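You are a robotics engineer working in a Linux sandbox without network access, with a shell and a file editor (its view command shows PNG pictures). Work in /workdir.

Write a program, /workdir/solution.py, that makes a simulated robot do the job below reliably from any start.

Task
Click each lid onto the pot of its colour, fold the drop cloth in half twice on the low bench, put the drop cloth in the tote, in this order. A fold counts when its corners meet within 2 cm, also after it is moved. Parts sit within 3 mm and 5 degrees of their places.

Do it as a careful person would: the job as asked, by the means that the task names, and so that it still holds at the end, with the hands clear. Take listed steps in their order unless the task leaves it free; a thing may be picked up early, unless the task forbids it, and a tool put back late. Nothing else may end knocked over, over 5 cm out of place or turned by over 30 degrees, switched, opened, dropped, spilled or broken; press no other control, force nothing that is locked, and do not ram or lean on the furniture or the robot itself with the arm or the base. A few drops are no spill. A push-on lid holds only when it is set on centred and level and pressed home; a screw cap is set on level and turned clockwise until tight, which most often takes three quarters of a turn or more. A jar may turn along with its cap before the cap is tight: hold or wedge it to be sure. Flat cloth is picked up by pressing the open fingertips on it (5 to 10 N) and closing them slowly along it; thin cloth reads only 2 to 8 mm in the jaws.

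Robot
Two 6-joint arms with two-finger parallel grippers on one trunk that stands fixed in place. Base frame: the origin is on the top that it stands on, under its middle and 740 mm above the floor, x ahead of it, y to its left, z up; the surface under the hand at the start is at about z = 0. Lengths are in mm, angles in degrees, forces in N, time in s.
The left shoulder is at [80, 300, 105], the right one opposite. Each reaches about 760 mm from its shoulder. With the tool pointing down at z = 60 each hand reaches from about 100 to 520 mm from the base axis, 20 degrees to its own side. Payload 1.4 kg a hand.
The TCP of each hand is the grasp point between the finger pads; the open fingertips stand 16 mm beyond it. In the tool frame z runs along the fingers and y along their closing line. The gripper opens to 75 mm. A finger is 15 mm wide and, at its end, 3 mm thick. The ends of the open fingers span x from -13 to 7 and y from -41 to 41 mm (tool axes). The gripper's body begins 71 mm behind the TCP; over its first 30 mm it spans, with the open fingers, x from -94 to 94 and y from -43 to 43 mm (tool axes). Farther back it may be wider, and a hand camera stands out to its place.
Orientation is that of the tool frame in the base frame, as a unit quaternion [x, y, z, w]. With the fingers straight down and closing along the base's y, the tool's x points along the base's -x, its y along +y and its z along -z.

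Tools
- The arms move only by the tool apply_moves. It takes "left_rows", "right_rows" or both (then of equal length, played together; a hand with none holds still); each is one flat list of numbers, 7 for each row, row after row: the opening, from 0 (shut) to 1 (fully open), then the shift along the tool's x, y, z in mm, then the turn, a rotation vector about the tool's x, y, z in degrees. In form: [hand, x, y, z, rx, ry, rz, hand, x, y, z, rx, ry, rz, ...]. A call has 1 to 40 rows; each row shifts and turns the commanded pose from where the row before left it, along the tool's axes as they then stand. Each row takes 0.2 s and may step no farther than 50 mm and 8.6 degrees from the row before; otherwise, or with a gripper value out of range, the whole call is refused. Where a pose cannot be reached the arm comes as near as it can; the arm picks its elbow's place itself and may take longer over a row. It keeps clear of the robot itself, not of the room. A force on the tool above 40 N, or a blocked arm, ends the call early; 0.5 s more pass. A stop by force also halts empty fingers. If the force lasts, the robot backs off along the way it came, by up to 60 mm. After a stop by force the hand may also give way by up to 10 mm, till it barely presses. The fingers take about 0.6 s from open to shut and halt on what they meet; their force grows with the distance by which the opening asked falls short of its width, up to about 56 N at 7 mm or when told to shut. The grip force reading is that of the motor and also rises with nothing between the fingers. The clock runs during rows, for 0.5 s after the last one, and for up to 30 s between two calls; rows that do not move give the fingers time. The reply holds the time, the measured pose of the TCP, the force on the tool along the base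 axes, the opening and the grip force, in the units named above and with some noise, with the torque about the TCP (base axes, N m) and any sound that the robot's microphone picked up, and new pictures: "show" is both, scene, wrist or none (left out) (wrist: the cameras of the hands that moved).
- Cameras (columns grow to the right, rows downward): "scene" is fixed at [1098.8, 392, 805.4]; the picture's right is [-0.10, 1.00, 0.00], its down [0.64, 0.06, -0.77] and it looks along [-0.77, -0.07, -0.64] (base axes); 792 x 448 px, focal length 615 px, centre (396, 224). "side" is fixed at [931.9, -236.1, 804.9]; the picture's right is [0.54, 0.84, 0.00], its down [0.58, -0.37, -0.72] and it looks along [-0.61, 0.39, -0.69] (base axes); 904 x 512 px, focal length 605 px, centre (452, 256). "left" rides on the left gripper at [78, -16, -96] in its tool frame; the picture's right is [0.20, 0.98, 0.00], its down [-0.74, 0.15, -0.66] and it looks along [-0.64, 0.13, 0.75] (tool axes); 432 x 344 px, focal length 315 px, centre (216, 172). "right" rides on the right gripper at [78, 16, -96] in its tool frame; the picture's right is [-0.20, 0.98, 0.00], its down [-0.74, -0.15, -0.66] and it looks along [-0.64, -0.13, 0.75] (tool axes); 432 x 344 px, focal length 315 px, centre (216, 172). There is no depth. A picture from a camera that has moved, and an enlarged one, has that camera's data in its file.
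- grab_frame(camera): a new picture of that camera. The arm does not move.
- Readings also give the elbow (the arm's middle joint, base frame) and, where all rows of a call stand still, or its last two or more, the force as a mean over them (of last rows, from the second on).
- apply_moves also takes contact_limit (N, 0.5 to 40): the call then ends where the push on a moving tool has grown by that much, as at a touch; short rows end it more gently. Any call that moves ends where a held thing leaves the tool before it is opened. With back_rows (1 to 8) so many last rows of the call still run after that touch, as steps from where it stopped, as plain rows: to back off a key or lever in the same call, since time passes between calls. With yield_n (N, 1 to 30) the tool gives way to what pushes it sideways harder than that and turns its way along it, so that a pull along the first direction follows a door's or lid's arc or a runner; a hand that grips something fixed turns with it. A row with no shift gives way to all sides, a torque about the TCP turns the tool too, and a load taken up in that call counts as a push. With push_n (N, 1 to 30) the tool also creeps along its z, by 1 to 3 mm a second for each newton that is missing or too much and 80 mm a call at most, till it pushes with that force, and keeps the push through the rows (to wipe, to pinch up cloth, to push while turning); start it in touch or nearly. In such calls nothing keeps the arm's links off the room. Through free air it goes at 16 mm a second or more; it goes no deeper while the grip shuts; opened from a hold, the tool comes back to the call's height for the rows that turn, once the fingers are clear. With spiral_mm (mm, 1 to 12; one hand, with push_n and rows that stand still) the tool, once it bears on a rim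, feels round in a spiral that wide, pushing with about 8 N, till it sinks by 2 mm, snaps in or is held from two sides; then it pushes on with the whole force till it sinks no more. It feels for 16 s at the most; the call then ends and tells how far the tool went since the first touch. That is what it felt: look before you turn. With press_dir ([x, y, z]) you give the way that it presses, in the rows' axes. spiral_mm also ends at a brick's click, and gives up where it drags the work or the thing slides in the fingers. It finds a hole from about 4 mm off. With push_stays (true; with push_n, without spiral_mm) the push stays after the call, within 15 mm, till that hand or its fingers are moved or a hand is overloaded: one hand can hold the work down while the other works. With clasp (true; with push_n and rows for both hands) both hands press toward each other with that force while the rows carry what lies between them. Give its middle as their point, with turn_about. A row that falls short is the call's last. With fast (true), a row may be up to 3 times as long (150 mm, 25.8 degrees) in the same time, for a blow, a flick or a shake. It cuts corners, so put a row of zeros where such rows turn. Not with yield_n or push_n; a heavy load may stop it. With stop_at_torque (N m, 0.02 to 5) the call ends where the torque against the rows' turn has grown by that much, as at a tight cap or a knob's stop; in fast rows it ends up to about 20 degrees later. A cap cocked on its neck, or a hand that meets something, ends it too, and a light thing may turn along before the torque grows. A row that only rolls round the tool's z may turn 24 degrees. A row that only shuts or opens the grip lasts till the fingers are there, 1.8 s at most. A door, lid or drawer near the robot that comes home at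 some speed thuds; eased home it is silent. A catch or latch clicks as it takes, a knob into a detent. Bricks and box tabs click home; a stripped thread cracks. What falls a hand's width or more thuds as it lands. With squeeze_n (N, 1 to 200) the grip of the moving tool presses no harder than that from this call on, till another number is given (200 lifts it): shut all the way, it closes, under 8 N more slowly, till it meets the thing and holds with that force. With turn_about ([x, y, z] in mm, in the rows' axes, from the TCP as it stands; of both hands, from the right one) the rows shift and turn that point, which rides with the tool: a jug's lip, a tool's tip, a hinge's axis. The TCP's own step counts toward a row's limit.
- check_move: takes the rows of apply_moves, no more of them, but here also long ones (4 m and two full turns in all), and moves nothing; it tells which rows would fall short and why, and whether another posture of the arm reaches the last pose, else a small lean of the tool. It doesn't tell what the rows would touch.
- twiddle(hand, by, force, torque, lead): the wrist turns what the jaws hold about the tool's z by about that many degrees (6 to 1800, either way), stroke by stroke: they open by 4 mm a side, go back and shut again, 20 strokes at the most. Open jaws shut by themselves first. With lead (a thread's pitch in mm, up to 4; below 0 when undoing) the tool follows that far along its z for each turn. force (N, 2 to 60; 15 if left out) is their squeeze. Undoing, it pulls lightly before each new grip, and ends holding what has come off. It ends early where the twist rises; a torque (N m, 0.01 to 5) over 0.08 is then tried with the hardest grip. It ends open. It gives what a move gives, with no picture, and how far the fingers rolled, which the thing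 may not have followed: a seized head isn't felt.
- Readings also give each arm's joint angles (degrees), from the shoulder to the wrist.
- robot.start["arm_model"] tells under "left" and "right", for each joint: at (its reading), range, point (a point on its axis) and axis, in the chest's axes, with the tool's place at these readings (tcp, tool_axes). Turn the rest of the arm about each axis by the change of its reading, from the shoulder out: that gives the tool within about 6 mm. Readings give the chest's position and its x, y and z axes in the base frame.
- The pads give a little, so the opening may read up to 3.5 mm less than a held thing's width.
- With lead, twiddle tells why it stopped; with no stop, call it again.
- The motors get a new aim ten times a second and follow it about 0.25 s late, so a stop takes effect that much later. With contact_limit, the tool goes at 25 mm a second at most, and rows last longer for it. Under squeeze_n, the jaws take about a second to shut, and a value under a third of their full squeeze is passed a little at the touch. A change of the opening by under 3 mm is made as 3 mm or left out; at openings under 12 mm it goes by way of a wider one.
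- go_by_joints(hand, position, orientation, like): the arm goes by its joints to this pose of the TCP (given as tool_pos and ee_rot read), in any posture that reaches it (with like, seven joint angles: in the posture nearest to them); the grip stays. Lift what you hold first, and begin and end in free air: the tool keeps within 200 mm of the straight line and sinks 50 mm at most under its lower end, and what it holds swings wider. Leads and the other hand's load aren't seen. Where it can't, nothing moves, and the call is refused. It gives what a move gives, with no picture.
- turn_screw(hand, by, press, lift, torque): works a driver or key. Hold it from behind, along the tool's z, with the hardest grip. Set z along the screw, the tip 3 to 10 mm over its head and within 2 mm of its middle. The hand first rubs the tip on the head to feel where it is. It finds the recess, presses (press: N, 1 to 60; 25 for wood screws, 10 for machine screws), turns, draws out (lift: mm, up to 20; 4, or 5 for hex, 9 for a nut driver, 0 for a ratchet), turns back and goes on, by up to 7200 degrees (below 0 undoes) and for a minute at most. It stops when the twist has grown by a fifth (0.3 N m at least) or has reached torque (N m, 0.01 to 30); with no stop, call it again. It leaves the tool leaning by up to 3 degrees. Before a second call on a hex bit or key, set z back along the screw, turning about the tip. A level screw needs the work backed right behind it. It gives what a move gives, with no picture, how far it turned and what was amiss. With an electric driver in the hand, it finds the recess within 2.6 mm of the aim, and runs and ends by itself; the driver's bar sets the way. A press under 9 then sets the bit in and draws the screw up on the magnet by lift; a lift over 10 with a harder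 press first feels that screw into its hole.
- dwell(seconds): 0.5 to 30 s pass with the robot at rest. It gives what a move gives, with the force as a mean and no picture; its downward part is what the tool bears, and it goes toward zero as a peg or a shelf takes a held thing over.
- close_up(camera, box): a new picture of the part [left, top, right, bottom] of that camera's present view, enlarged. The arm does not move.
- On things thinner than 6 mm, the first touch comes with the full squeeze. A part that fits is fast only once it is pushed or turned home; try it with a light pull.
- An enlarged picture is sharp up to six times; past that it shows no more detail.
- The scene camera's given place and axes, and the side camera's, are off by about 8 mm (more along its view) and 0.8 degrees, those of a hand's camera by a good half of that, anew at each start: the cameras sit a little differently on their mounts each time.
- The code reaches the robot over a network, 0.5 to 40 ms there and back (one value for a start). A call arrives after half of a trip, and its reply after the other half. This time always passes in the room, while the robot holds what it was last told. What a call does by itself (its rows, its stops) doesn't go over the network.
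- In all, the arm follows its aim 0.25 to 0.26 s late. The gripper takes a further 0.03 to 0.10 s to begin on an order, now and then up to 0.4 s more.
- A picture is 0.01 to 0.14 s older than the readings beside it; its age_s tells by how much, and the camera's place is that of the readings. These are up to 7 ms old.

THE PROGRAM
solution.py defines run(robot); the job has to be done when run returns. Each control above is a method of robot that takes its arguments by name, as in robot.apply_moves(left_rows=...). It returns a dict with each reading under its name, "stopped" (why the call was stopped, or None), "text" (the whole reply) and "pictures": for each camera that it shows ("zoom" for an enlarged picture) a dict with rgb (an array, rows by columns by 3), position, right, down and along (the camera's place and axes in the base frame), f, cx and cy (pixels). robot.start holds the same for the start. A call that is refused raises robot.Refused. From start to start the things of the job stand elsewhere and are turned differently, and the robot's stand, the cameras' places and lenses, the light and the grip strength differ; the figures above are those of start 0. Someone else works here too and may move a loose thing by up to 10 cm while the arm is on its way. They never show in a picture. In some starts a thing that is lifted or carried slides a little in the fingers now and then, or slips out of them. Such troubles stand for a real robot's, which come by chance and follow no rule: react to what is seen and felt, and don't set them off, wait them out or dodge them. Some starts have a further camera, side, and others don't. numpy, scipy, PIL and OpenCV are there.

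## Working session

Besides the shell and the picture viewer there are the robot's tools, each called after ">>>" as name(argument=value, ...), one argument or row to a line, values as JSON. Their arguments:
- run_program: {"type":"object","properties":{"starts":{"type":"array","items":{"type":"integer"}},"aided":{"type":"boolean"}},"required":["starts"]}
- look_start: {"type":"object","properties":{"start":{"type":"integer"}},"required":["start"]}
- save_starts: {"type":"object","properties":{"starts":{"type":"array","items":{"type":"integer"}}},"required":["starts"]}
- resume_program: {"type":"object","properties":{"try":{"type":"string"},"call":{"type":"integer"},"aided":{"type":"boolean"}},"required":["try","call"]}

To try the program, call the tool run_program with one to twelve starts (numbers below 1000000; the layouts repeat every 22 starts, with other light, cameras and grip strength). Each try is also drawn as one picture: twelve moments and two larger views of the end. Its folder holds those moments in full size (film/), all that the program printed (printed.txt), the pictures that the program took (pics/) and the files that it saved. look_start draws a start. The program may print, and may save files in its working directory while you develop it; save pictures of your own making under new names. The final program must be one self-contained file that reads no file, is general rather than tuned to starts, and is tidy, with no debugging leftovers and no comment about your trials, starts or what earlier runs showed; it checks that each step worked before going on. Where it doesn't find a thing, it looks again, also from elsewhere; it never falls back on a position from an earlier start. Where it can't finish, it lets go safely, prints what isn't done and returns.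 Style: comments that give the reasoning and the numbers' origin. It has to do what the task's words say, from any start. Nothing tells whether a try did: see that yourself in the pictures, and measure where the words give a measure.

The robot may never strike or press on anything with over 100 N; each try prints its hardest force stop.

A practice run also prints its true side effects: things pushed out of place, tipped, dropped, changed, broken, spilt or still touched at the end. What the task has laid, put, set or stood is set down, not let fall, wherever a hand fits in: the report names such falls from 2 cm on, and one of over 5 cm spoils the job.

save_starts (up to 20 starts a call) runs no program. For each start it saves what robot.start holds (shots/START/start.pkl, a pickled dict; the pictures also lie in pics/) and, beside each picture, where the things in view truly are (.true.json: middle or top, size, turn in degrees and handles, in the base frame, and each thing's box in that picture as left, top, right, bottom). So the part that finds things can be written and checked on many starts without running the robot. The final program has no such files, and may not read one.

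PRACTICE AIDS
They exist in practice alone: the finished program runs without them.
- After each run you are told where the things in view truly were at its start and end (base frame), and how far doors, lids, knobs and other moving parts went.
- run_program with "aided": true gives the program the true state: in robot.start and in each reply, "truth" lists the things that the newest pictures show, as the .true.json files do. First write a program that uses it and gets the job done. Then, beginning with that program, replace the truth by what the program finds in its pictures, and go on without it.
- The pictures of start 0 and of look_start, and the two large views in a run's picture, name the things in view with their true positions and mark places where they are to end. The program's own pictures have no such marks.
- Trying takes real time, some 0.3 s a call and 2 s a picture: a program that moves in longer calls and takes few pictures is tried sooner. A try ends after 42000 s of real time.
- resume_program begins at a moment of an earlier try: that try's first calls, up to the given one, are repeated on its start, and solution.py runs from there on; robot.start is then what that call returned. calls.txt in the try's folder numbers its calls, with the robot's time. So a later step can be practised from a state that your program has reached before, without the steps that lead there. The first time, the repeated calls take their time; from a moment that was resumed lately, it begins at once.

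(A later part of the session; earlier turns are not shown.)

View /workdir/view/a.png

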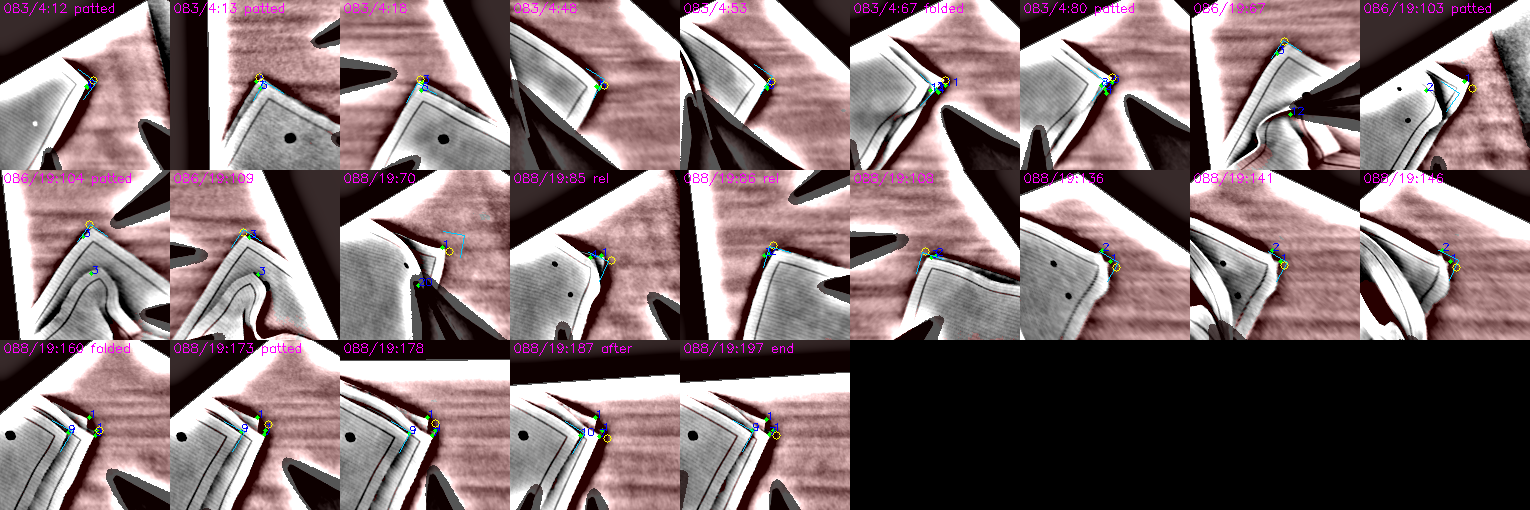

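```bash
cd /workdir; cat > /tmp/e.py <<'E'
from sub import *
between('src/g_chart.py','    def top_corner(self','    def best_fits(self, apexes','''    def top_corner(self, outline):
        """Where a stack's top layer has its corner, or None if that is turned over or far off.
        Of all the dark lines there, its two stitch lines are the innermost."""
        steps = np.arange(0, 95, 0.5)
        right, left = (Corner(UP, outline.inward).edge(side)[0] for side in (-1, 1))
        apart = max(2.0, 2.2 * self.shot.mm_per_pixel(outline.place))
        fits = []
        for ahead, across in ((right, left), (left, right)):
            points = outline.place + steps[:, None, None] * ahead + steps[:, None] * across
            middle, *sides = (self.at(self.light, points + k * apart * across) for k in (0, -1, 1))
            dark = np.clip((np.minimum(*sides) - middle) / 0.03 - 0.3, 0, 1) * self.at(self.seen, points)
            # How well a wavy line runs on from each place, over the next 20 mm or so.
            fit = np.zeros_like(dark)
            for k in range(len(steps) - 2, -1, -1):
                fit[k] = 0.975 * maximum_filter1d(fit[k + 1], 1 + k % 2 * 2) + 0.025 * dark[k]
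            fits.append(fit)
        fit = np.minimum(fits[0], fits[1].T)
        peaks = (fit >= cv2.dilate(fit, np.ones((13, 13)))) & (fit > max(0.45, 0.66 * fit.max()))
        note('top fit', fit.max(), fit[peaks] * 100)
        if not peaks.any():
            return None
        return outline.place + (steps[max(np.argwhere(peaks), key=sum)] - HEM) @ [right, left]

''')
E
PYTHONPATH=. python3 /tmp/e.py; grep -n 'def best_fits' src/g_chart.py; python3 build.py exp/util.py; cd dev; sed -i 's/^lib.note=.*/N=[];lib.note=lambda *a:N.append(a)/; s/    if t:/    cv2.putText(im,"%.2f %s"%(N[-1][1],N[-1][2].astype(int)),(2,160),0,.4,(255,255,0),1)\n    if t is not None:\n        t=Corner(t,o.inward)/' stt.py; python3 stt.py 2>&1 | tail -n 5 | cut -c1-200
```

```text
138:    def best_fits(self, apexes, headings, blunt):
0.10226559638977051
```

View /workdir/view/a.png

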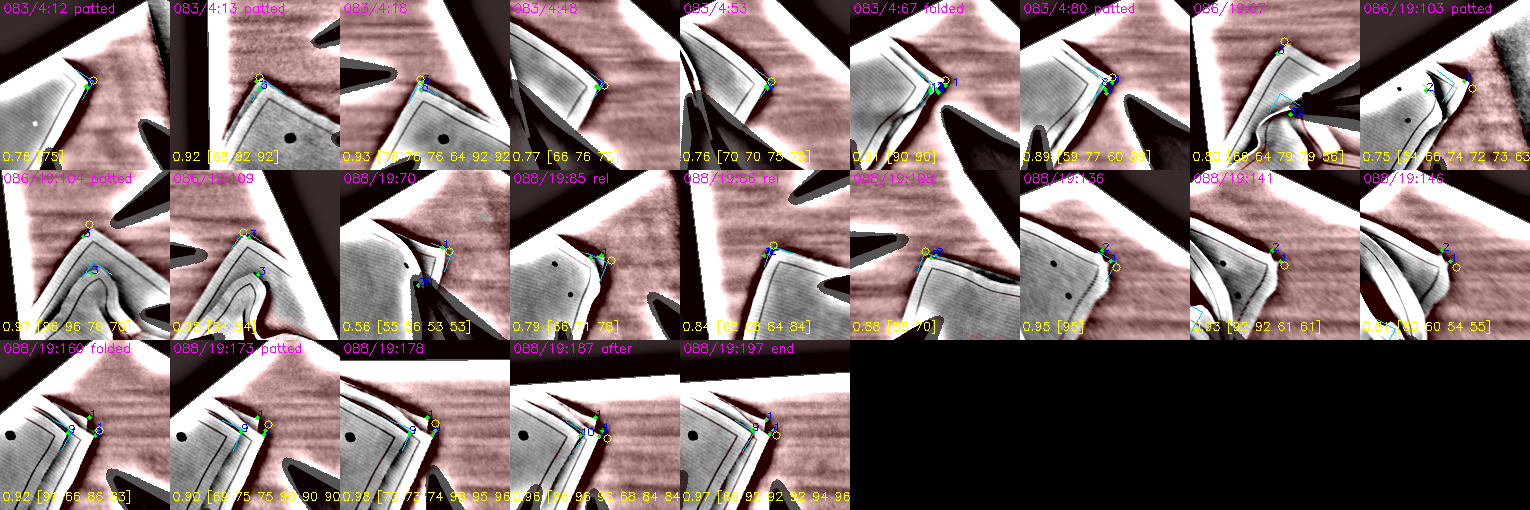

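```bash
cd /workdir; sed -n '159,210p;324,389p' src/d_survey.py
```

```text
    def fixed_shots(self, points=None):
        """A picture from each fixed camera, enlarged to these points if any are given."""
        shots = []
        for name, wide in self.wide.items():
            if points is None:
                picture = self.robot.grab_frame(camera=name)["pictures"][name]
            else:
                wide.update()
                pixels = wide.pixel(points)
                low, high = np.maximum(pixels.min(0), 0), np.minimum(pixels.max(0), wide.size)
                if np.any(high - low < 20):
                    continue
                box = [int(v) for v in (*low, *high)]
                picture = self.robot.close_up(camera=name, box=box)["pictures"]["zoom"]
            shots.append(FixedShot(picture, wide.errors, self.arms))
        return shots

    def hand_shot(self, arm):
        """A row at rest lets the arm settle, and gives picture and readings together."""
        self.take(self.robot.apply_moves(**{arm.name + "_rows": [arm.grip] + [0.0] * 6},
                                         show="wrist"))
        return HandShot(self.reply["pictures"][arm.name], arm, self.other(arm))

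    def blocked(self, arm, q, points):
        """The share of the fixed cameras' lines of sight to the points that the arm cuts."""
        centres, radii = arm.bulk(q)
        centres, radii = centres[..., radii > 12, None, :], radii[radii > 12, None]
        cut = []
        for wide in self.wide.values():
            rays = unit(points - wide.place)
            miss = norm(np.cross(centres - wide.place, rays))
            cut.append((miss < radii + 20).any(-2).mean(-1))
        return np.mean(cut, 0)

    def park(self, points, arms=None):
        """Draws the arms in, out of the fixed cameras' way to these points."""
        for arm in arms or self.arms:
            yaws, postures = grid(np.arange(0, 121, 15) * arm.side, np.arange(3))
            bends = np.array([[-32, 12, -10], [-12, -8, -10], [15, -20, -10]])[postures]
            q = arm.true_angles(np.c_[yaws, bends, 0 * yaws, 0 * yaws] * DEG)
            q = np.vstack([arm.q, q[self.is_free(arm, q)]])
            cost = self.blocked(arm, q, points) + 0.012 * norm(q - arm.q)
            cost += (arm.forward(q)[0][:, 2] < 135) | (q[:, 0] * arm.side < -5 * DEG)
            for k in np.argsort(cost)[:12]:
                if k == 0:
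                    break
                path = self.route(arm, q[k])
                if path is not None and self.follow({arm: path}, 260):
                    break

    # -- calibration ----------------------------------------------------------

    def find_tote(self, around):
        """Whether the fixed cameras show the tote about there."""
        shots = self.fixed_shots(box_corners(around + 30 * UP, [280, 260, 30]))
        found, sure = max((seek_tote(shot, around) for shot in shots), key=lambda pair: pair[1],
                          default=(None, 0))
        if sure > 0.5:
            self.things = [thing for thing in self.things if thing is not self.tote] + [found]
            self.tote = found
            for shot in shots:
                for reach in (20, 10, 4):
                    seen = match_all(shot, [found], reach)
                    adjust(self.sightings + seen, [found.pose, *self.cameras.values()], 2)
                self.sightings += seen
        note('tote', sure, found and found.place)
        return sure > 0.5

    def survey(self):
        self.things = [Clutter]
        x, y = grid(np.arange(200, 651, 75), np.arange(-600, 851, 75))
        self.park(np.c_[x, y, 0 * x])
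        shots = self.fixed_shots()
        board = densest(shots, ("red", "yellow", "green"), 110)
        tote = densest(shots, ("blue",), 90)
        self.park(np.vstack([square_round(board, 160, 40, 20), square_round(tote, 150, 100, 30)]))

        shots = self.fixed_shots(box_corners(board + 30 * UP, [260, 220, 30]))
        for shot in sorted(shots, key=lambda s: s.mm_per_pixel(board) / s.axes[2, 2] ** 2):
            self.add_shot(shot, 45, board)
        if self.pots:
            board = at_height(np.mean([body.place for body in self.bodies], 0), 0)
        self.board = board
        self.find_tote(tote)
        for arm in sorted(self.arms, key=lambda arm: norm(arm.base - board)):
            self.calibrate(arm, board)
            self.park(square_round(board, 160, 40, 20), [arm])
        self.find_lids(list({s.shot: None for s in self.sightings}))
        if self.pots and self.lids:
            self.lid_side = unit(np.median([lid.place for lid in self.lids.values()], 0)
                                 - np.mean([pot.place for pot in self.pots.values()], 0))

    @property
    def board_pose(self):
        """The board's middle and yaw. The pots stand in a row along it, 36 mm off its middle,
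        and the lids lie on the other side."""
        places = at_height([pot.place for pot in self.pots.values()] or [self.board], 0)
        if len(places) < len(HUES):
            return self.board, 0.0
        row = np.linalg.svd(places - places.mean(0))[2][0]
        across = np.cross(UP, row)
        return places.mean(0) + 36 * np.sign(across @ self.lid_side) * across, heading(row)

    def look_again(self, arm):
        """Finds pots and loose lids anew, with the fixed cameras and from four sides with
        this arm's. What the older pictures told of the cameras and arms is kept."""
        self.things = [Clutter]
        self.park(square_round(self.board, 200, 40, 20))
        shots = self.fixed_shots(box_corners(self.board + 30 * UP, [320, 280, 30]))
        for q in self.viewpoints(arm, [self.board], 4):
            path = self.route(arm, q)
            if path is not None and self.follow({arm: path}, 260):
                shots.append(self.hand_shot(arm))
        self.pots = {}  # the old ones stay in the old pictures; the board may have shifted since
        for colour, lid in self.capped.items():
            self.capped[colour] = Lid(colour, lid.place, [20, 20, 1, DEG, DEG, 1e-4])
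            trace(shots, self.capped[colour], [], 12)
        self.find_lids(shots)
```

```bash
cd /workdir; wc -l src/*; cat src/a_core.py src/b_motion.py | cut -c1-170
```

```text
   316 src/a_core.py
   273 src/b_motion.py
   382 src/c_sight.py
   389 src/d_survey.py
   248 src/e_lids.py
   234 src/f_hands.py
   232 src/g_chart.py
   529 src/h_spread.py
   435 src/i_fold.py
   115 src/j_stow.py
    34 src/z_run.py
  3187 total
import itertools
from contextlib import suppress
from functools import cached_property

import cv2
import numpy as np
from scipy.ndimage import binary_fill_holes, map_coordinates, maximum_filter1d
from scipy.spatial.transform import Rotation

# ----------------------------------------------------------------------------
# Geometry (mm and radians; base frame, the bench top is z = 0)
# ----------------------------------------------------------------------------

DEG = np.pi / 180
UP = np.array([0.0, 0.0, 1.0])
DOWN = np.diag([-1.0, 1.0, -1.0])  # tool axes: fingers down, closing along y


class Trouble(Exception):
    """A step has not worked; the text says why."""


SETBACKS = (Trouble, ValueError, IndexError)  # numpy's two tell that a search has come up empty


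def unit(v):
    v = np.asarray(v, float)
    return v / np.maximum(np.linalg.norm(v, axis=-1, keepdims=True), 1e-9)


def norm(v):
    return np.linalg.norm(v, axis=-1)


def turn(axis, angle):
    """Rotation matrices about coordinate axis 0, 1 or 2."""
    angle = np.asarray(angle, float)
    i, j = (axis + 1) % 3, (axis + 2) % 3
    m = np.zeros(angle.shape + (3, 3))
    m[..., axis, axis] = 1
    m[..., i, i] = m[..., j, j] = np.cos(angle)
    m[..., j, i] = np.sin(angle)
    m[..., i, j] = -np.sin(angle)
    return m


def from_rotvec(v):
    return Rotation.from_rotvec(v).as_matrix()


def to_rotvec(m):
    return Rotation.from_matrix(m).as_rotvec()


def heading(v):
    v = np.asarray(v, float)
    return np.arctan2(v[..., 1], v[..., 0])


def along(angle):
    """Level unit vectors with these headings."""
    angle = np.asarray(angle, float)
    return np.stack([np.cos(angle), np.sin(angle), 0 * angle], -1)


def wrap(angle):
    return (angle + np.pi) % (2 * np.pi) - np.pi


def at_height(p, z):
    p = np.asarray(p, float)
    return np.stack([p[..., 0], p[..., 1], z + 0 * p[..., 0]], -1)


def tool_axes(yaw, lean=0.0, swing=0.0):
    """The hand turned by yaw about the vertical, its tips leant ahead about the
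    closing line and swung sideways."""
    return turn(2, yaw) @ turn(1, -np.asarray(lean, float)) @ turn(0, swing) @ DOWN


def grid(*axes):
    return [a.ravel() for a in np.meshgrid(*axes, indexing="ij")]


def box_corners(centre, half):
    signs = np.array(list(itertools.product((-1, 1), repeat=3)))
    return np.asarray(centre, float) + signs * half


class Unknown:
    """Numbers for the pictures to settle: what is expected, and how far off they may be."""

    def __init__(self, give, expected=0.0):
        self.give = np.array(give, float)
        self.expected = np.zeros(len(give)) + expected
        self.value = self.expected.copy()


class View:
    """A picture with its pinhole camera; axes has the rows right, down, along."""

    def __init__(self, picture):
        self.rgb = picture["rgb"]
        self.size = np.array(self.rgb.shape[1::-1])
        self.f = picture["f"]
        self.centre = np.array([picture["cx"], picture["cy"]]) - 0.5
        u, _, v = np.linalg.svd([picture["right"], picture["down"], picture["along"]])
        self.told = np.array(picture["position"], float), u @ v
        self.place, self.axes = self.told

    def pixel(self, points):
        q = (np.asarray(points, float) - self.place) @ self.axes.T
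        return self.centre + self.f * q[..., :2] / np.maximum(q[..., 2:], 1.0)

    def ray(self, pixels):
        xy = (np.asarray(pixels, float) - self.centre) / self.f
        return unit(np.concatenate([xy, np.ones_like(xy[..., :1])], -1) @ self.axes)

    def on_level(self, pixels, z):
        d = self.ray(pixels)
        return self.place + d * ((z - self.place[2]) / np.minimum(d[..., 2], -1e-3))[..., None]

    def shows(self, points, border=2):
        u = self.pixel(points)
        return np.all((u > border) & (u < self.size - 1 - border), -1)

    def sample(self, image, points):
        """The image's values at these places in the room, 0 outside the picture."""
        u = self.pixel(points)
        return map_coordinates(image, [u[..., 1], u[..., 0]], order=1)

    def mm_per_pixel(self, point):
        return norm(point - self.place) / self.f


# ----------------------------------------------------------------------------
# One arm: kinematics, the error of its readings, its bulk
# ----------------------------------------------------------------------------

# Link sizes from robot.start["arm_model"]. The six angles are base yaw, shoulder,
# elbow, wrist pitch, wrist swing and roll, all 0 with the upper arm upright and
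# the fingers down.
SHOULDER_OUT, UPPER_ARM, FOREARM, WRIST_DROP = 20.0, 264.0, np.array([245.0, 0, 60]), 74.0
WRIST_TO_TCP = np.array([44.0, 0, 166.3])
TIP = np.array([3.0, 0, 16])  # middle of the fingers' ends, tool axes
JAW = 75.0
# Joint springs in N mm per radian, from motor torque over lag when pressing.
STIFFNESS = np.array([80.0, 80, 80, 10, 10, 10]) * 1000
BACKLASH = 0.25 * DEG  # of the base joint, behind its encoder
USUAL_POSTURE = np.array([0, 22, -10, -12, 0, 0]) * DEG


class Arm:
    def __init__(self, name, reply):
        self.name = name
        self.side = 1 if name == "left" else -1
        yaw = sorted([148 * self.side, -173 * self.side])
        # The elbow is kept 19 degrees short of straight, where the arm is singular.
        self.low = np.array([yaw[0], -88, -57, -178, -88, -118]) * DEG
        self.high = np.array([yaw[1], 118, 85, -2, 88, 118]) * DEG
        # Found by the survey: joint offsets (6), their slopes over the angle (6), the shift (3)
        # and turn (3) of the camera on its mount, and the TCP's error in the usual posture (3).
        # That error is small however large the offsets are, so they shift the base against it.
        self.errors = Unknown(np.repeat([3 * DEG, 0.7 * DEG, 5, 0.5 * DEG, 5], [6, 6, 3, 3, 3]))
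        self.lever = np.zeros((3, 6))
        self.lever = self.jacobian(USUAL_POSTURE, self.forward(USUAL_POSTURE)[0])
        self.blur = 6.0  # how far the fingers may be from where its camera expects them
        self.local = np.zeros(6)  # what the latest close look adds to the error model
        self.slack = 0.0
        self.read(reply)
        self.aim = self.reading.copy()  # what the motors are told
        self.lead = np.zeros(6)  # the part of the aim that only overcomes friction
        self.wound = np.zeros(6)  # the part of the aim that presses on the work
        self.grip = min(self.opening / JAW, 1.0)
        self.wish = DOWN  # the tool's axes while it carries cloth, as far as the joints allow
        self.hold = None  # how it holds the cloth
        self.dropped = self.base  # where it last let go of the cloth

    @property
    def drift(self):
        return self.errors.value[18:] - self.lever @ self.errors.value[:6]

    @property
    def base(self):
        return self.drift + [60, 300 * self.side, 105]

    def read(self, reply):
        place = reply[self.name + "_tool_pos"] + self.drift
        axes = Rotation.from_quat(reply[self.name + "_ee_rot"]).as_matrix()
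        self.reading = self.inverse(place, axes, clip=True)
        self.opening = reply[self.name + "_opening"]
        self.squeeze = reply[self.name + "_gripper_force"]

    def chain(self, q):
        """Points on the six joints and the TCP, the joints' axes, and the tool's axes."""
        q = np.asarray(q, float)
        r1 = turn(2, q[..., 0])
        r2 = r1 @ turn(1, q[..., 1])
        r3 = r2 @ turn(1, q[..., 2])
        r4 = r3 @ turn(1, q[..., 3])
        r5 = r4 @ turn(0, q[..., 4])
        tool = r5 @ turn(2, q[..., 5]) @ DOWN
        base = self.base
        shoulder = base + SHOULDER_OUT * r1[..., 0]
        elbow = shoulder + UPPER_ARM * r2[..., 2]
        pitch = elbow + r3 @ FOREARM
        wrist = pitch - WRIST_DROP * r4[..., 2]
        points = [base + 0 * wrist, shoulder, elbow, pitch, wrist, wrist,
                  wrist + tool @ WRIST_TO_TCP]
        axes = [r1[..., 2], r1[..., 1], r1[..., 1], r1[..., 1], r4[..., 0], r5[..., 2]]
        return np.stack(points, -2), np.stack(axes, -2), tool

    def forward(self, q):
        points, _, tool = self.chain(q)
        return points[..., 6, :], tool

    def inverse(self, place, tool, clip=False):
        """Joint angles, elbow up, for TCP poses; NaN where the arm is too short."""
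        wrist = place - tool @ WRIST_TO_TCP - self.base
        yaw = heading(wrist)
        m = turn(2, -yaw) @ tool @ DOWN
        pitch = np.arctan2(m[..., 0, 2], m[..., 2, 2])
        out = norm(wrist[..., :2]) - SHOULDER_OUT + WRIST_DROP * np.sin(pitch)
        up = wrist[..., 2] + WRIST_DROP * np.cos(pitch)
        fore = norm(FOREARM)
        cos = (out ** 2 + up ** 2 - UPPER_ARM ** 2 - fore ** 2) / (2 * UPPER_ARM * fore)
        bend = np.arccos(np.clip(cos, -1, 1))
        if not clip:
            bend = np.where(np.abs(cos) > 1, np.nan, bend)
        shoulder = np.arctan2(out, up) - np.arctan2(fore * np.sin(bend),
                                                    UPPER_ARM + fore * np.cos(bend))
        elbow = bend - np.arctan2(FOREARM[0], FOREARM[2])
        return np.stack([yaw, shoulder, elbow, pitch - shoulder - elbow,
                         np.arcsin(np.clip(-m[..., 1, 2], -1, 1)),
                         np.arctan2(m[..., 1, 0], m[..., 1, 1])], -1)

    def for_tip(self, tip, tool):
        return self.inverse(tip - tool @ TIP, tool)

    def true_angles(self, reading):
        offset, slope = self.errors.value[:12].reshape(2, 6)
        return reading + offset + slope * (reading - USUAL_POSTURE)

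    def read_angles(self, q):
        offset, slope = self.errors.value[:12].reshape(2, 6)
        return (q - self.local - offset + slope * USUAL_POSTURE) / (1 + slope)

    @property
    def q(self):
        """Where the links truly are."""
        return self.true_angles(self.reading) + self.local - [self.slack, 0, 0, 0, 0, 0]

    @property
    def pose(self):
        return self.forward(self.q)

    @property
    def tip(self):
        place, tool = self.pose
        return place + tool @ TIP

    def ends(self, margin):
        """The lowest and the highest true angles that leave the joints this margin."""
        return self.true_angles(self.low + margin), self.true_angles(self.high - margin)

    def room_in_joints(self, q):
        """The least angle to a joint's end; negative where q is out of reach."""
        reading = self.read_angles(q)
        room = np.minimum(reading - self.low, self.high - reading).min(-1)
        return np.where(np.isnan(room), -1.0, room)

    def friction(self, q):
        """How far each joint trails a slow aim. Measured by moving to and fro: the
        shoulder's share grows with the arm's reach, as its load does."""
        reach = norm((self.chain(q)[0][..., 3, :] - self.base)[..., :2])
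        trail = np.zeros(np.shape(q)) + [0.2, 0, 0.8, 0.8, 0.9, 0.8]
        trail[..., 1] = np.clip(reach / 500 + 0.3, 0.5, 1.4)
        return trail * DEG

    def jacobian(self, q, point):
        points, axes, _ = self.chain(q)
        return np.cross(axes, point - points[:6]).T

    def hand_bulk(self, opening):
        """Spheres (x, y, z, radius; tool axes) that fill fingers, body and camera."""
        spheres = [(78, -16 * self.side, -100, 17), (40, -8 * self.side, -110, 10),
                   (-44, 0, -105, 34), (-44, 0, -150, 34)]
        for sign in (-1, 1):
            # A finger is a wedge: (z, its two edges in x, its thickness).
            for z, back, front, thick in ((14.5, 0, 5, 3), (6, -6, 5, 5), (-4, -13, 4, 7),
                                          (-18, -23, 2, 11), (-35, -36, -2, 18),
                                          (-55, -62, -8, 26)):
                for x in (back, front):
                    spheres.append((x, sign * (opening + thick) / 2, z, thick / 2))
            spheres += [(x, sign * y, -80, 13) for x in (-80, -45, -10)
                        for y in (20, max(40, opening / 2 + 22))]
        return np.array(spheres, float)

    def bulk(self, q, opening=None):
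        """Centres and radii of spheres that fill the arm; the links' come first."""
        points, axes, tool = self.chain(q)
        shoulder, elbow, pitch, wrist = (points[..., i, :] for i in (1, 2, 3, 4))
        links = [shoulder + (elbow - shoulder) * t for t in (0, 0.25, 0.5, 0.75, 1)]
        links += [elbow + (pitch - elbow) * t for t in (0.25, 0.5, 0.75, 1)]
        links += [wrist, wrist + 50 * axes[..., 4, :]]
        hand = self.hand_bulk(self.grip * JAW if opening is None else opening)
        placed = points[..., 6:, :] + hand[:, :3] @ np.swapaxes(tool, -1, -2)
        radii = np.r_[50, 40, 40, 42, 52, 45, 42, 42, 48, 36, 36, hand[:, 3]]
        return np.concatenate([np.stack(links, -2), placed], -2), radii


LINK_SPHERES = 11
# The spheres of Arm.bulk in convex groups: links, the hand's body, then the two fingers.
ARM_PARTS = [np.r_[0:5], np.r_[4:9], np.r_[8:11], np.r_[9:11, 13:15, 27:33, 45:51],
             np.r_[11:13], np.r_[15:27], np.r_[33:45]]



# ----------------------------------------------------------------------------
# Moving the arms
# ----------------------------------------------------------------------------

ROW_SHIFT, ROW_TURN = 49.0, 8.4 * DEG  # just under what apply_moves allows


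def joint_line(q0, q1):
    steps = int(np.abs(q1 - q0).max() / (1.5 * DEG)) + 2
    return np.linspace(q0, q1, steps)


def pose_line(pose0, pose1, steps=None):
    """Places and tool axes on the straight way between two poses."""
    (p0, r0), (p1, r1) = pose0, pose1
    rotvec = to_rotvec(r0.T @ r1)
    steps = steps or int(max(norm(p1 - p0) / 5, norm(rotvec) / (1.5 * DEG))) + 2
    t = np.linspace(0, 1, steps)[:, None]
    return p0 + (p1 - p0) * t, r0 @ from_rotvec(rotvec * t)


def box_distance(points, centre, yaw, half):
    local = np.abs((points - centre) @ turn(2, yaw)) - half
    return norm(np.maximum(local, 0)) + np.minimum(local.max(-1), 0)


def post_distance(points, centre, radius, top):
    """Distance to an upright cylinder that stands on the bench."""
    out = norm(points[..., :2] - centre[:2]) - radius
    up = points[..., 2] - top
    return np.hypot(np.maximum(out, 0), np.maximum(up, 0)) + np.minimum(np.maximum(out, up), 0)


class Mover:
    """Plays paths of true joint angles, and knows what the arms may run into."""

    def __init__(self, robot):
        self.robot = robot
        self.reply = robot.start
        self.left, self.right = Arm("left", robot.start), Arm("right", robot.start)
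        self.arms = (self.left, self.right)
        self.things = []  # each has a method distance(points)
        self.sounds = ""
        self.stop = None  # why the last move was cut short

    def other(self, arm):
        return self.right if arm is self.left else self.left

    # -- clearance ------------------------------------------------------------

    def clearance(self, arm, q, opening=None, ignore=(), touch=0.0):
        """The arm's least gap to the things, the bench and the robot's fixed parts. The
        fingertips' gap to the bench counts as wider by touch."""
        q = np.nan_to_num(q)
        centres, radii = arm.bulk(q, opening)
        gap = centres[..., 2] + touch * (radii < 6)
        for thing in self.things:
            if thing not in ignore:
                gap = np.minimum(gap, thing.distance(centres))
        # The trunk is a post on a foot. A higher bench with bottles stands behind it. The
        # radii include the 25 mm or so by which check_move keeps off the robot's own parts.
        origin = np.zeros(3)
        gap = np.minimum(gap, post_distance(centres, origin, 85, 115))
        gap = np.minimum(gap, post_distance(centres, origin, 50, 1500))
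        gap = np.minimum(gap, centres[..., 0] + 140)
        gap = np.minimum(gap, post_distance(centres, self.other(arm).base, 75, 170))
        own = post_distance(centres[..., LINK_SPHERES:, :], arm.base, 78, 170)
        upper = norm(centres[..., LINK_SPHERES:, None, :] - centres[..., None, 1:4, :])
        own = np.minimum(own, upper.min(-1) - 62)
        # The two spheres at the shoulder never leave the arm's own foot.
        return np.minimum((gap - radii)[..., 2:].min(-1), (own - radii[LINK_SPHERES:]).min(-1))

    def gap_between(self, arm, q, q_other=None):
        """The least gap between this arm at q and the other one."""
        other = self.other(arm)
        a, ra = arm.bulk(np.nan_to_num(q))
        b, rb = other.bulk(other.q if q_other is None else np.nan_to_num(q_other))
        keep = (ra > 8) | (ra < 2)  # the fingers' middles add nothing here
        d = norm(a[..., keep, None, :] - b[..., None, keep, :]) - ra[keep, None] - rb[keep]
        return d.min((-1, -2)) - 30  # the robot refuses to bring its arms nearer

    def is_free(self, arm, q, gap=15.0, **options):
        q = np.asarray(q)
        free = np.atleast_1d(arm.room_in_joints(q) > 2.5 * DEG)
        q = np.atleast_2d(q)
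        if free.any():
            free[free] = self.clearance(arm, q[free], **options) > gap
        if free.any():
            free[free] = self.gap_between(arm, q[free]) > 15
        return free

    # -- playing rows ---------------------------------------------------------

    def send(self, aims, grips=None, **options):
        """Takes each arm's aims, one a row. False if the robot stopped on the way."""
        count = len(next(iter(aims.values())))
        poses = {arm: arm.forward(np.vstack([arm.aim, aims[arm]])) for arm in aims}
        rows = {arm: [] for arm in aims}
        stride = 3 if options.get("fast") else 1
        for k in range(count):
            steps = {arm: (p[k + 1] - p[k], to_rotvec(r[k].T @ r[k + 1]))
                     for arm, (p, r) in poses.items()}
            parts = int(max(max(norm(shift) / ROW_SHIFT, norm(rotvec) / ROW_TURN)
                            for shift, rotvec in steps.values()) / stride) + 1
            for arm, (shift, rotvec) in steps.items():
                if grips and arm in grips:
                    arm.grip = float(np.clip(grips[arm][k], 0, 1))
                for i in range(parts):
                    axes = poses[arm][1][k] @ from_rotvec(rotvec * i / parts)
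                    rows[arm].append([arm.grip, *(shift @ axes / parts), *(rotvec / parts / DEG)])
        for first in range(0, len(next(iter(rows.values()))), 40):
            try:
                self.take(self.robot.apply_moves(**options, **{
                    arm.name + "_rows": np.round(rows[arm][first:first + 40], 4).ravel().tolist()
                    for arm in rows}))
                short = "out of reach" in self.reply["text"]
                self.stop = self.reply["stopped"] or ("out of reach" if short else None)
            except self.robot.Refused as refusal:
                self.stop = str(refusal)
                note('refused', refusal)
            if self.stop:
                for arm in aims:
                    self.reset_aim(arm)
                return False
        for arm in aims:
            arm.aim = np.array(aims[arm][-1])
        return True

    def reset_aim(self, arm):
        """After a stop the robot's own aim is unknown. Going to where the hand is sets it."""
        try:
            self.take(self.robot.go_by_joints(
                hand=arm.name, position=self.reply[arm.name + "_tool_pos"],
                orientation=self.reply[arm.name + "_ee_rot"]))
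        except self.robot.Refused:
            pass
        arm.aim, arm.lead, arm.wound = arm.reading.copy(), np.zeros(6), np.zeros(6)

    def take(self, reply):
        self.reply = reply
        self.sounds += " ".join(line for line in reply["text"].split("\n") if "heard" in line)
        for arm in self.arms:
            arm.read(reply)

    def follow(self, paths, speed=180.0, rest=0, ease=(2, 3)):
        """Plays paths of true joint angles (of equal length) together, at this speed of
        the TCP in mm/s, easing in and out over so many rows."""
        cost = 0
        for arm, path in paths.items():
            if arm.room_in_joints(path).min() < min(arm.room_in_joints(arm.q), 0) - 0.5 * DEG:
                raise Trouble(f"the {arm.name} arm cannot reach")
            place, tool = arm.forward(path)
            angle = norm(to_rotvec(np.swapaxes(tool[:-1], 1, 2) @ tool[1:]))
            angle = np.maximum(angle, np.abs(np.diff(path, axis=0)).max(1) / 1.5)
            cost = np.maximum(cost, np.maximum(norm(np.diff(place, axis=0)) / (0.2 * speed),
                                               angle / (DEG * np.clip(speed / 25, 3, 7.5))))
        cost = np.r_[0, np.cumsum(cost + 1e-9)]
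        rows = np.arange(1, int(cost[-1] + sum(ease) / 2) + 1)
        pace = np.minimum(1, np.minimum(rows / ease[0], rows[::-1] / ease[1]))
        marks = np.cumsum(pace) / pace.sum() * cost[-1]
        marks = np.r_[marks, [marks[-1]] * rest]
        return self.send({arm: self.aims_for(arm, np.stack([np.interp(marks, cost, j) for j in path.T], 1))
                          for arm, path in paths.items()})

    @staticmethod
    def aims_for(arm, path):
        """The motors' aims for these true joint angles. Each joint's leads by its friction."""
        wanted = arm.read_angles(path)
        trail = arm.friction(wanted)
        trail[:, 0] += BACKLASH
        now = arm.reading - [arm.slack, 0, 0, 0, 0, 0]
        # What friction and pressing do not explain of the present lag is sag; it holds nearby.
        sag = np.clip(arm.aim - arm.reading - arm.lead - arm.wound, -1.5 * DEG, 1.5 * DEG)
        leads = []
        for step, most in zip(np.diff(np.vstack([now, wanted]), axis=0), trail):
            # The lead builds up over the first half degree of a joint's travel.
            arm.lead = np.clip(arm.lead + 4 * step, -most, most)
            arm.slack = np.clip(arm.slack + 4 * step[0], -BACKLASH, BACKLASH)
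            leads.append(arm.lead)
        fade = np.exp(-norm(wanted - now) / (40 * DEG))[:, None]
        return np.clip(wanted + leads + sag * fade + arm.wound, arm.low, arm.high)

    def wait(self, arm, rows=2):
        return self.send({arm: [arm.aim] * rows})

    def set_jaws(self, openings, rows=1):
        """Brings the jaws of these arms to these widths in so many rows."""
        grips = {arm: np.linspace(arm.grip, width / JAW, rows + 1)[1:]
                 for arm, width in openings.items()}
        return self.send({arm: [arm.aim] * rows for arm in openings}, grips)

    def straight(self, arm, place, tool=None, speed=120.0, rest=0):
        pose = arm.pose
        line = pose_line(pose, (place, pose[1] if tool is None else tool))
        return self.follow({arm: arm.inverse(*line)}, speed, rest)

    def nudge(self, arm, shift):
        """A small, exact shift of the fingertips by the three big joints. A joint that turns
        back must first wind its spring through the friction; that is done in parts, so that
        it does not overshoot."""
        step = np.linalg.solve(arm.jacobian(arm.q, arm.tip)[:, :3], shift)
        step[np.abs(step) < 0.04 * DEG] = 0
        way, most = np.sign(step), arm.friction(arm.q)[:3] + [BACKLASH, 0, 0]
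        wound = way * arm.lead[:3] / most
        lead = np.where(way == 0, arm.lead[:3], way * most * np.clip(wound + 0.25, 0.25, 1))
        start, before = arm.aim, arm.reading
        aim = start + np.r_[0.9 * step + lead - arm.lead[:3], 0, 0, 0]
        played = self.send({arm: [start + (aim - start) * t for t in (0.5, 0.85, 1, 1)]})
        moved = (arm.reading - before)[:3]
        slack = np.clip(arm.slack + moved[0], -BACKLASH, BACKLASH)
        moved[0] -= slack - arm.slack
        arm.slack = slack
        arm.lead[:3] = np.where(way * moved > 0.05 * DEG, way * most,
                                np.clip(lead + 0.9 * step, -most, most))
        return played

    def settle(self, arm, tip, tolerance=1.5, tries=4):
        for _ in range(tries):
            error = tip - arm.tip
            pushing = norm(self.reply[arm.name + "_force"]) > 12
            if norm(error) < tolerance or pushing or not self.nudge(arm, error):
                break

    def bear(self, arm, force, rows=3):
        """Winds the joints' springs so that the fingertips push with just this force. A
        plain shift of the soft arm into the work would also drag it sideways."""
        rest, arm.wound = arm.aim - arm.wound, arm.jacobian(arm.q, arm.tip).T @ force / STIFFNESS
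        return self.send({arm: np.linspace(arm.aim, rest + arm.wound, rows + 1)[1:]})

    # -- free travel ----------------------------------------------------------

    def route(self, arm, goal):
        """A clear path to the goal: the straight one in the joints, or over postures
        with the hand raised and drawn in."""
        start = arm.q

        def wide_enough(gaps, way):
            """25 mm, or near an end of the way as much as is there."""
            ends = np.minimum(gaps[0] + 0.1 * way, max(gaps[-1], 4) + 0.1 * (way[-1] - way))
            return np.all(gaps > np.minimum(25, ends - 4))

        def raised(q, shoulder, elbow):
            pitch = min(-8 * DEG, q[1:4].sum() - (shoulder + elbow) * DEG)
            return np.r_[q[0], shoulder * DEG, elbow * DEG, pitch, 0.5 * q[4], q[5]]

        def lifted(q, by):
            return q - np.array([0, by, by, -by / 2, 0, 0]) * DEG

        options = [[]]
        for by in (6, 12, 20):
            options += [[lifted((start + goal) / 2, by)], [lifted(start, by), lifted(goal, by)]]
        for posture in ((0, -15), (-20, 0), (-35, 15)):
            high = [raised(start, *posture), raised(goal, *posture)]
            options += [high, [lifted(start, 8), *high, lifted(goal, 8)]]
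        for vias in options:
            stops = [start, *(np.clip(via, *arm.ends(6 * DEG)) for via in vias), goal]
            path = np.vstack([joint_line(a, b) for a, b in zip(stops, stops[1:])])
            way = np.r_[0, np.cumsum(norm(np.diff(arm.forward(path)[0], axis=0)))]
            if (wide_enough(self.clearance(arm, path), way)
                    and wide_enough(self.gap_between(arm, path), way)):
                return path
        return None

    def travel(self, arm, goal, speed=240.0, rest=0):
        for _ in range(2):
            path = self.route(arm, goal)
            if path is None:
                raise Trouble(f"no clear way for the {arm.name} arm")
            if self.follow({arm: path}, speed, rest):
                return
        raise Trouble(f"the {arm.name} arm was stopped: {self.stop}")
```

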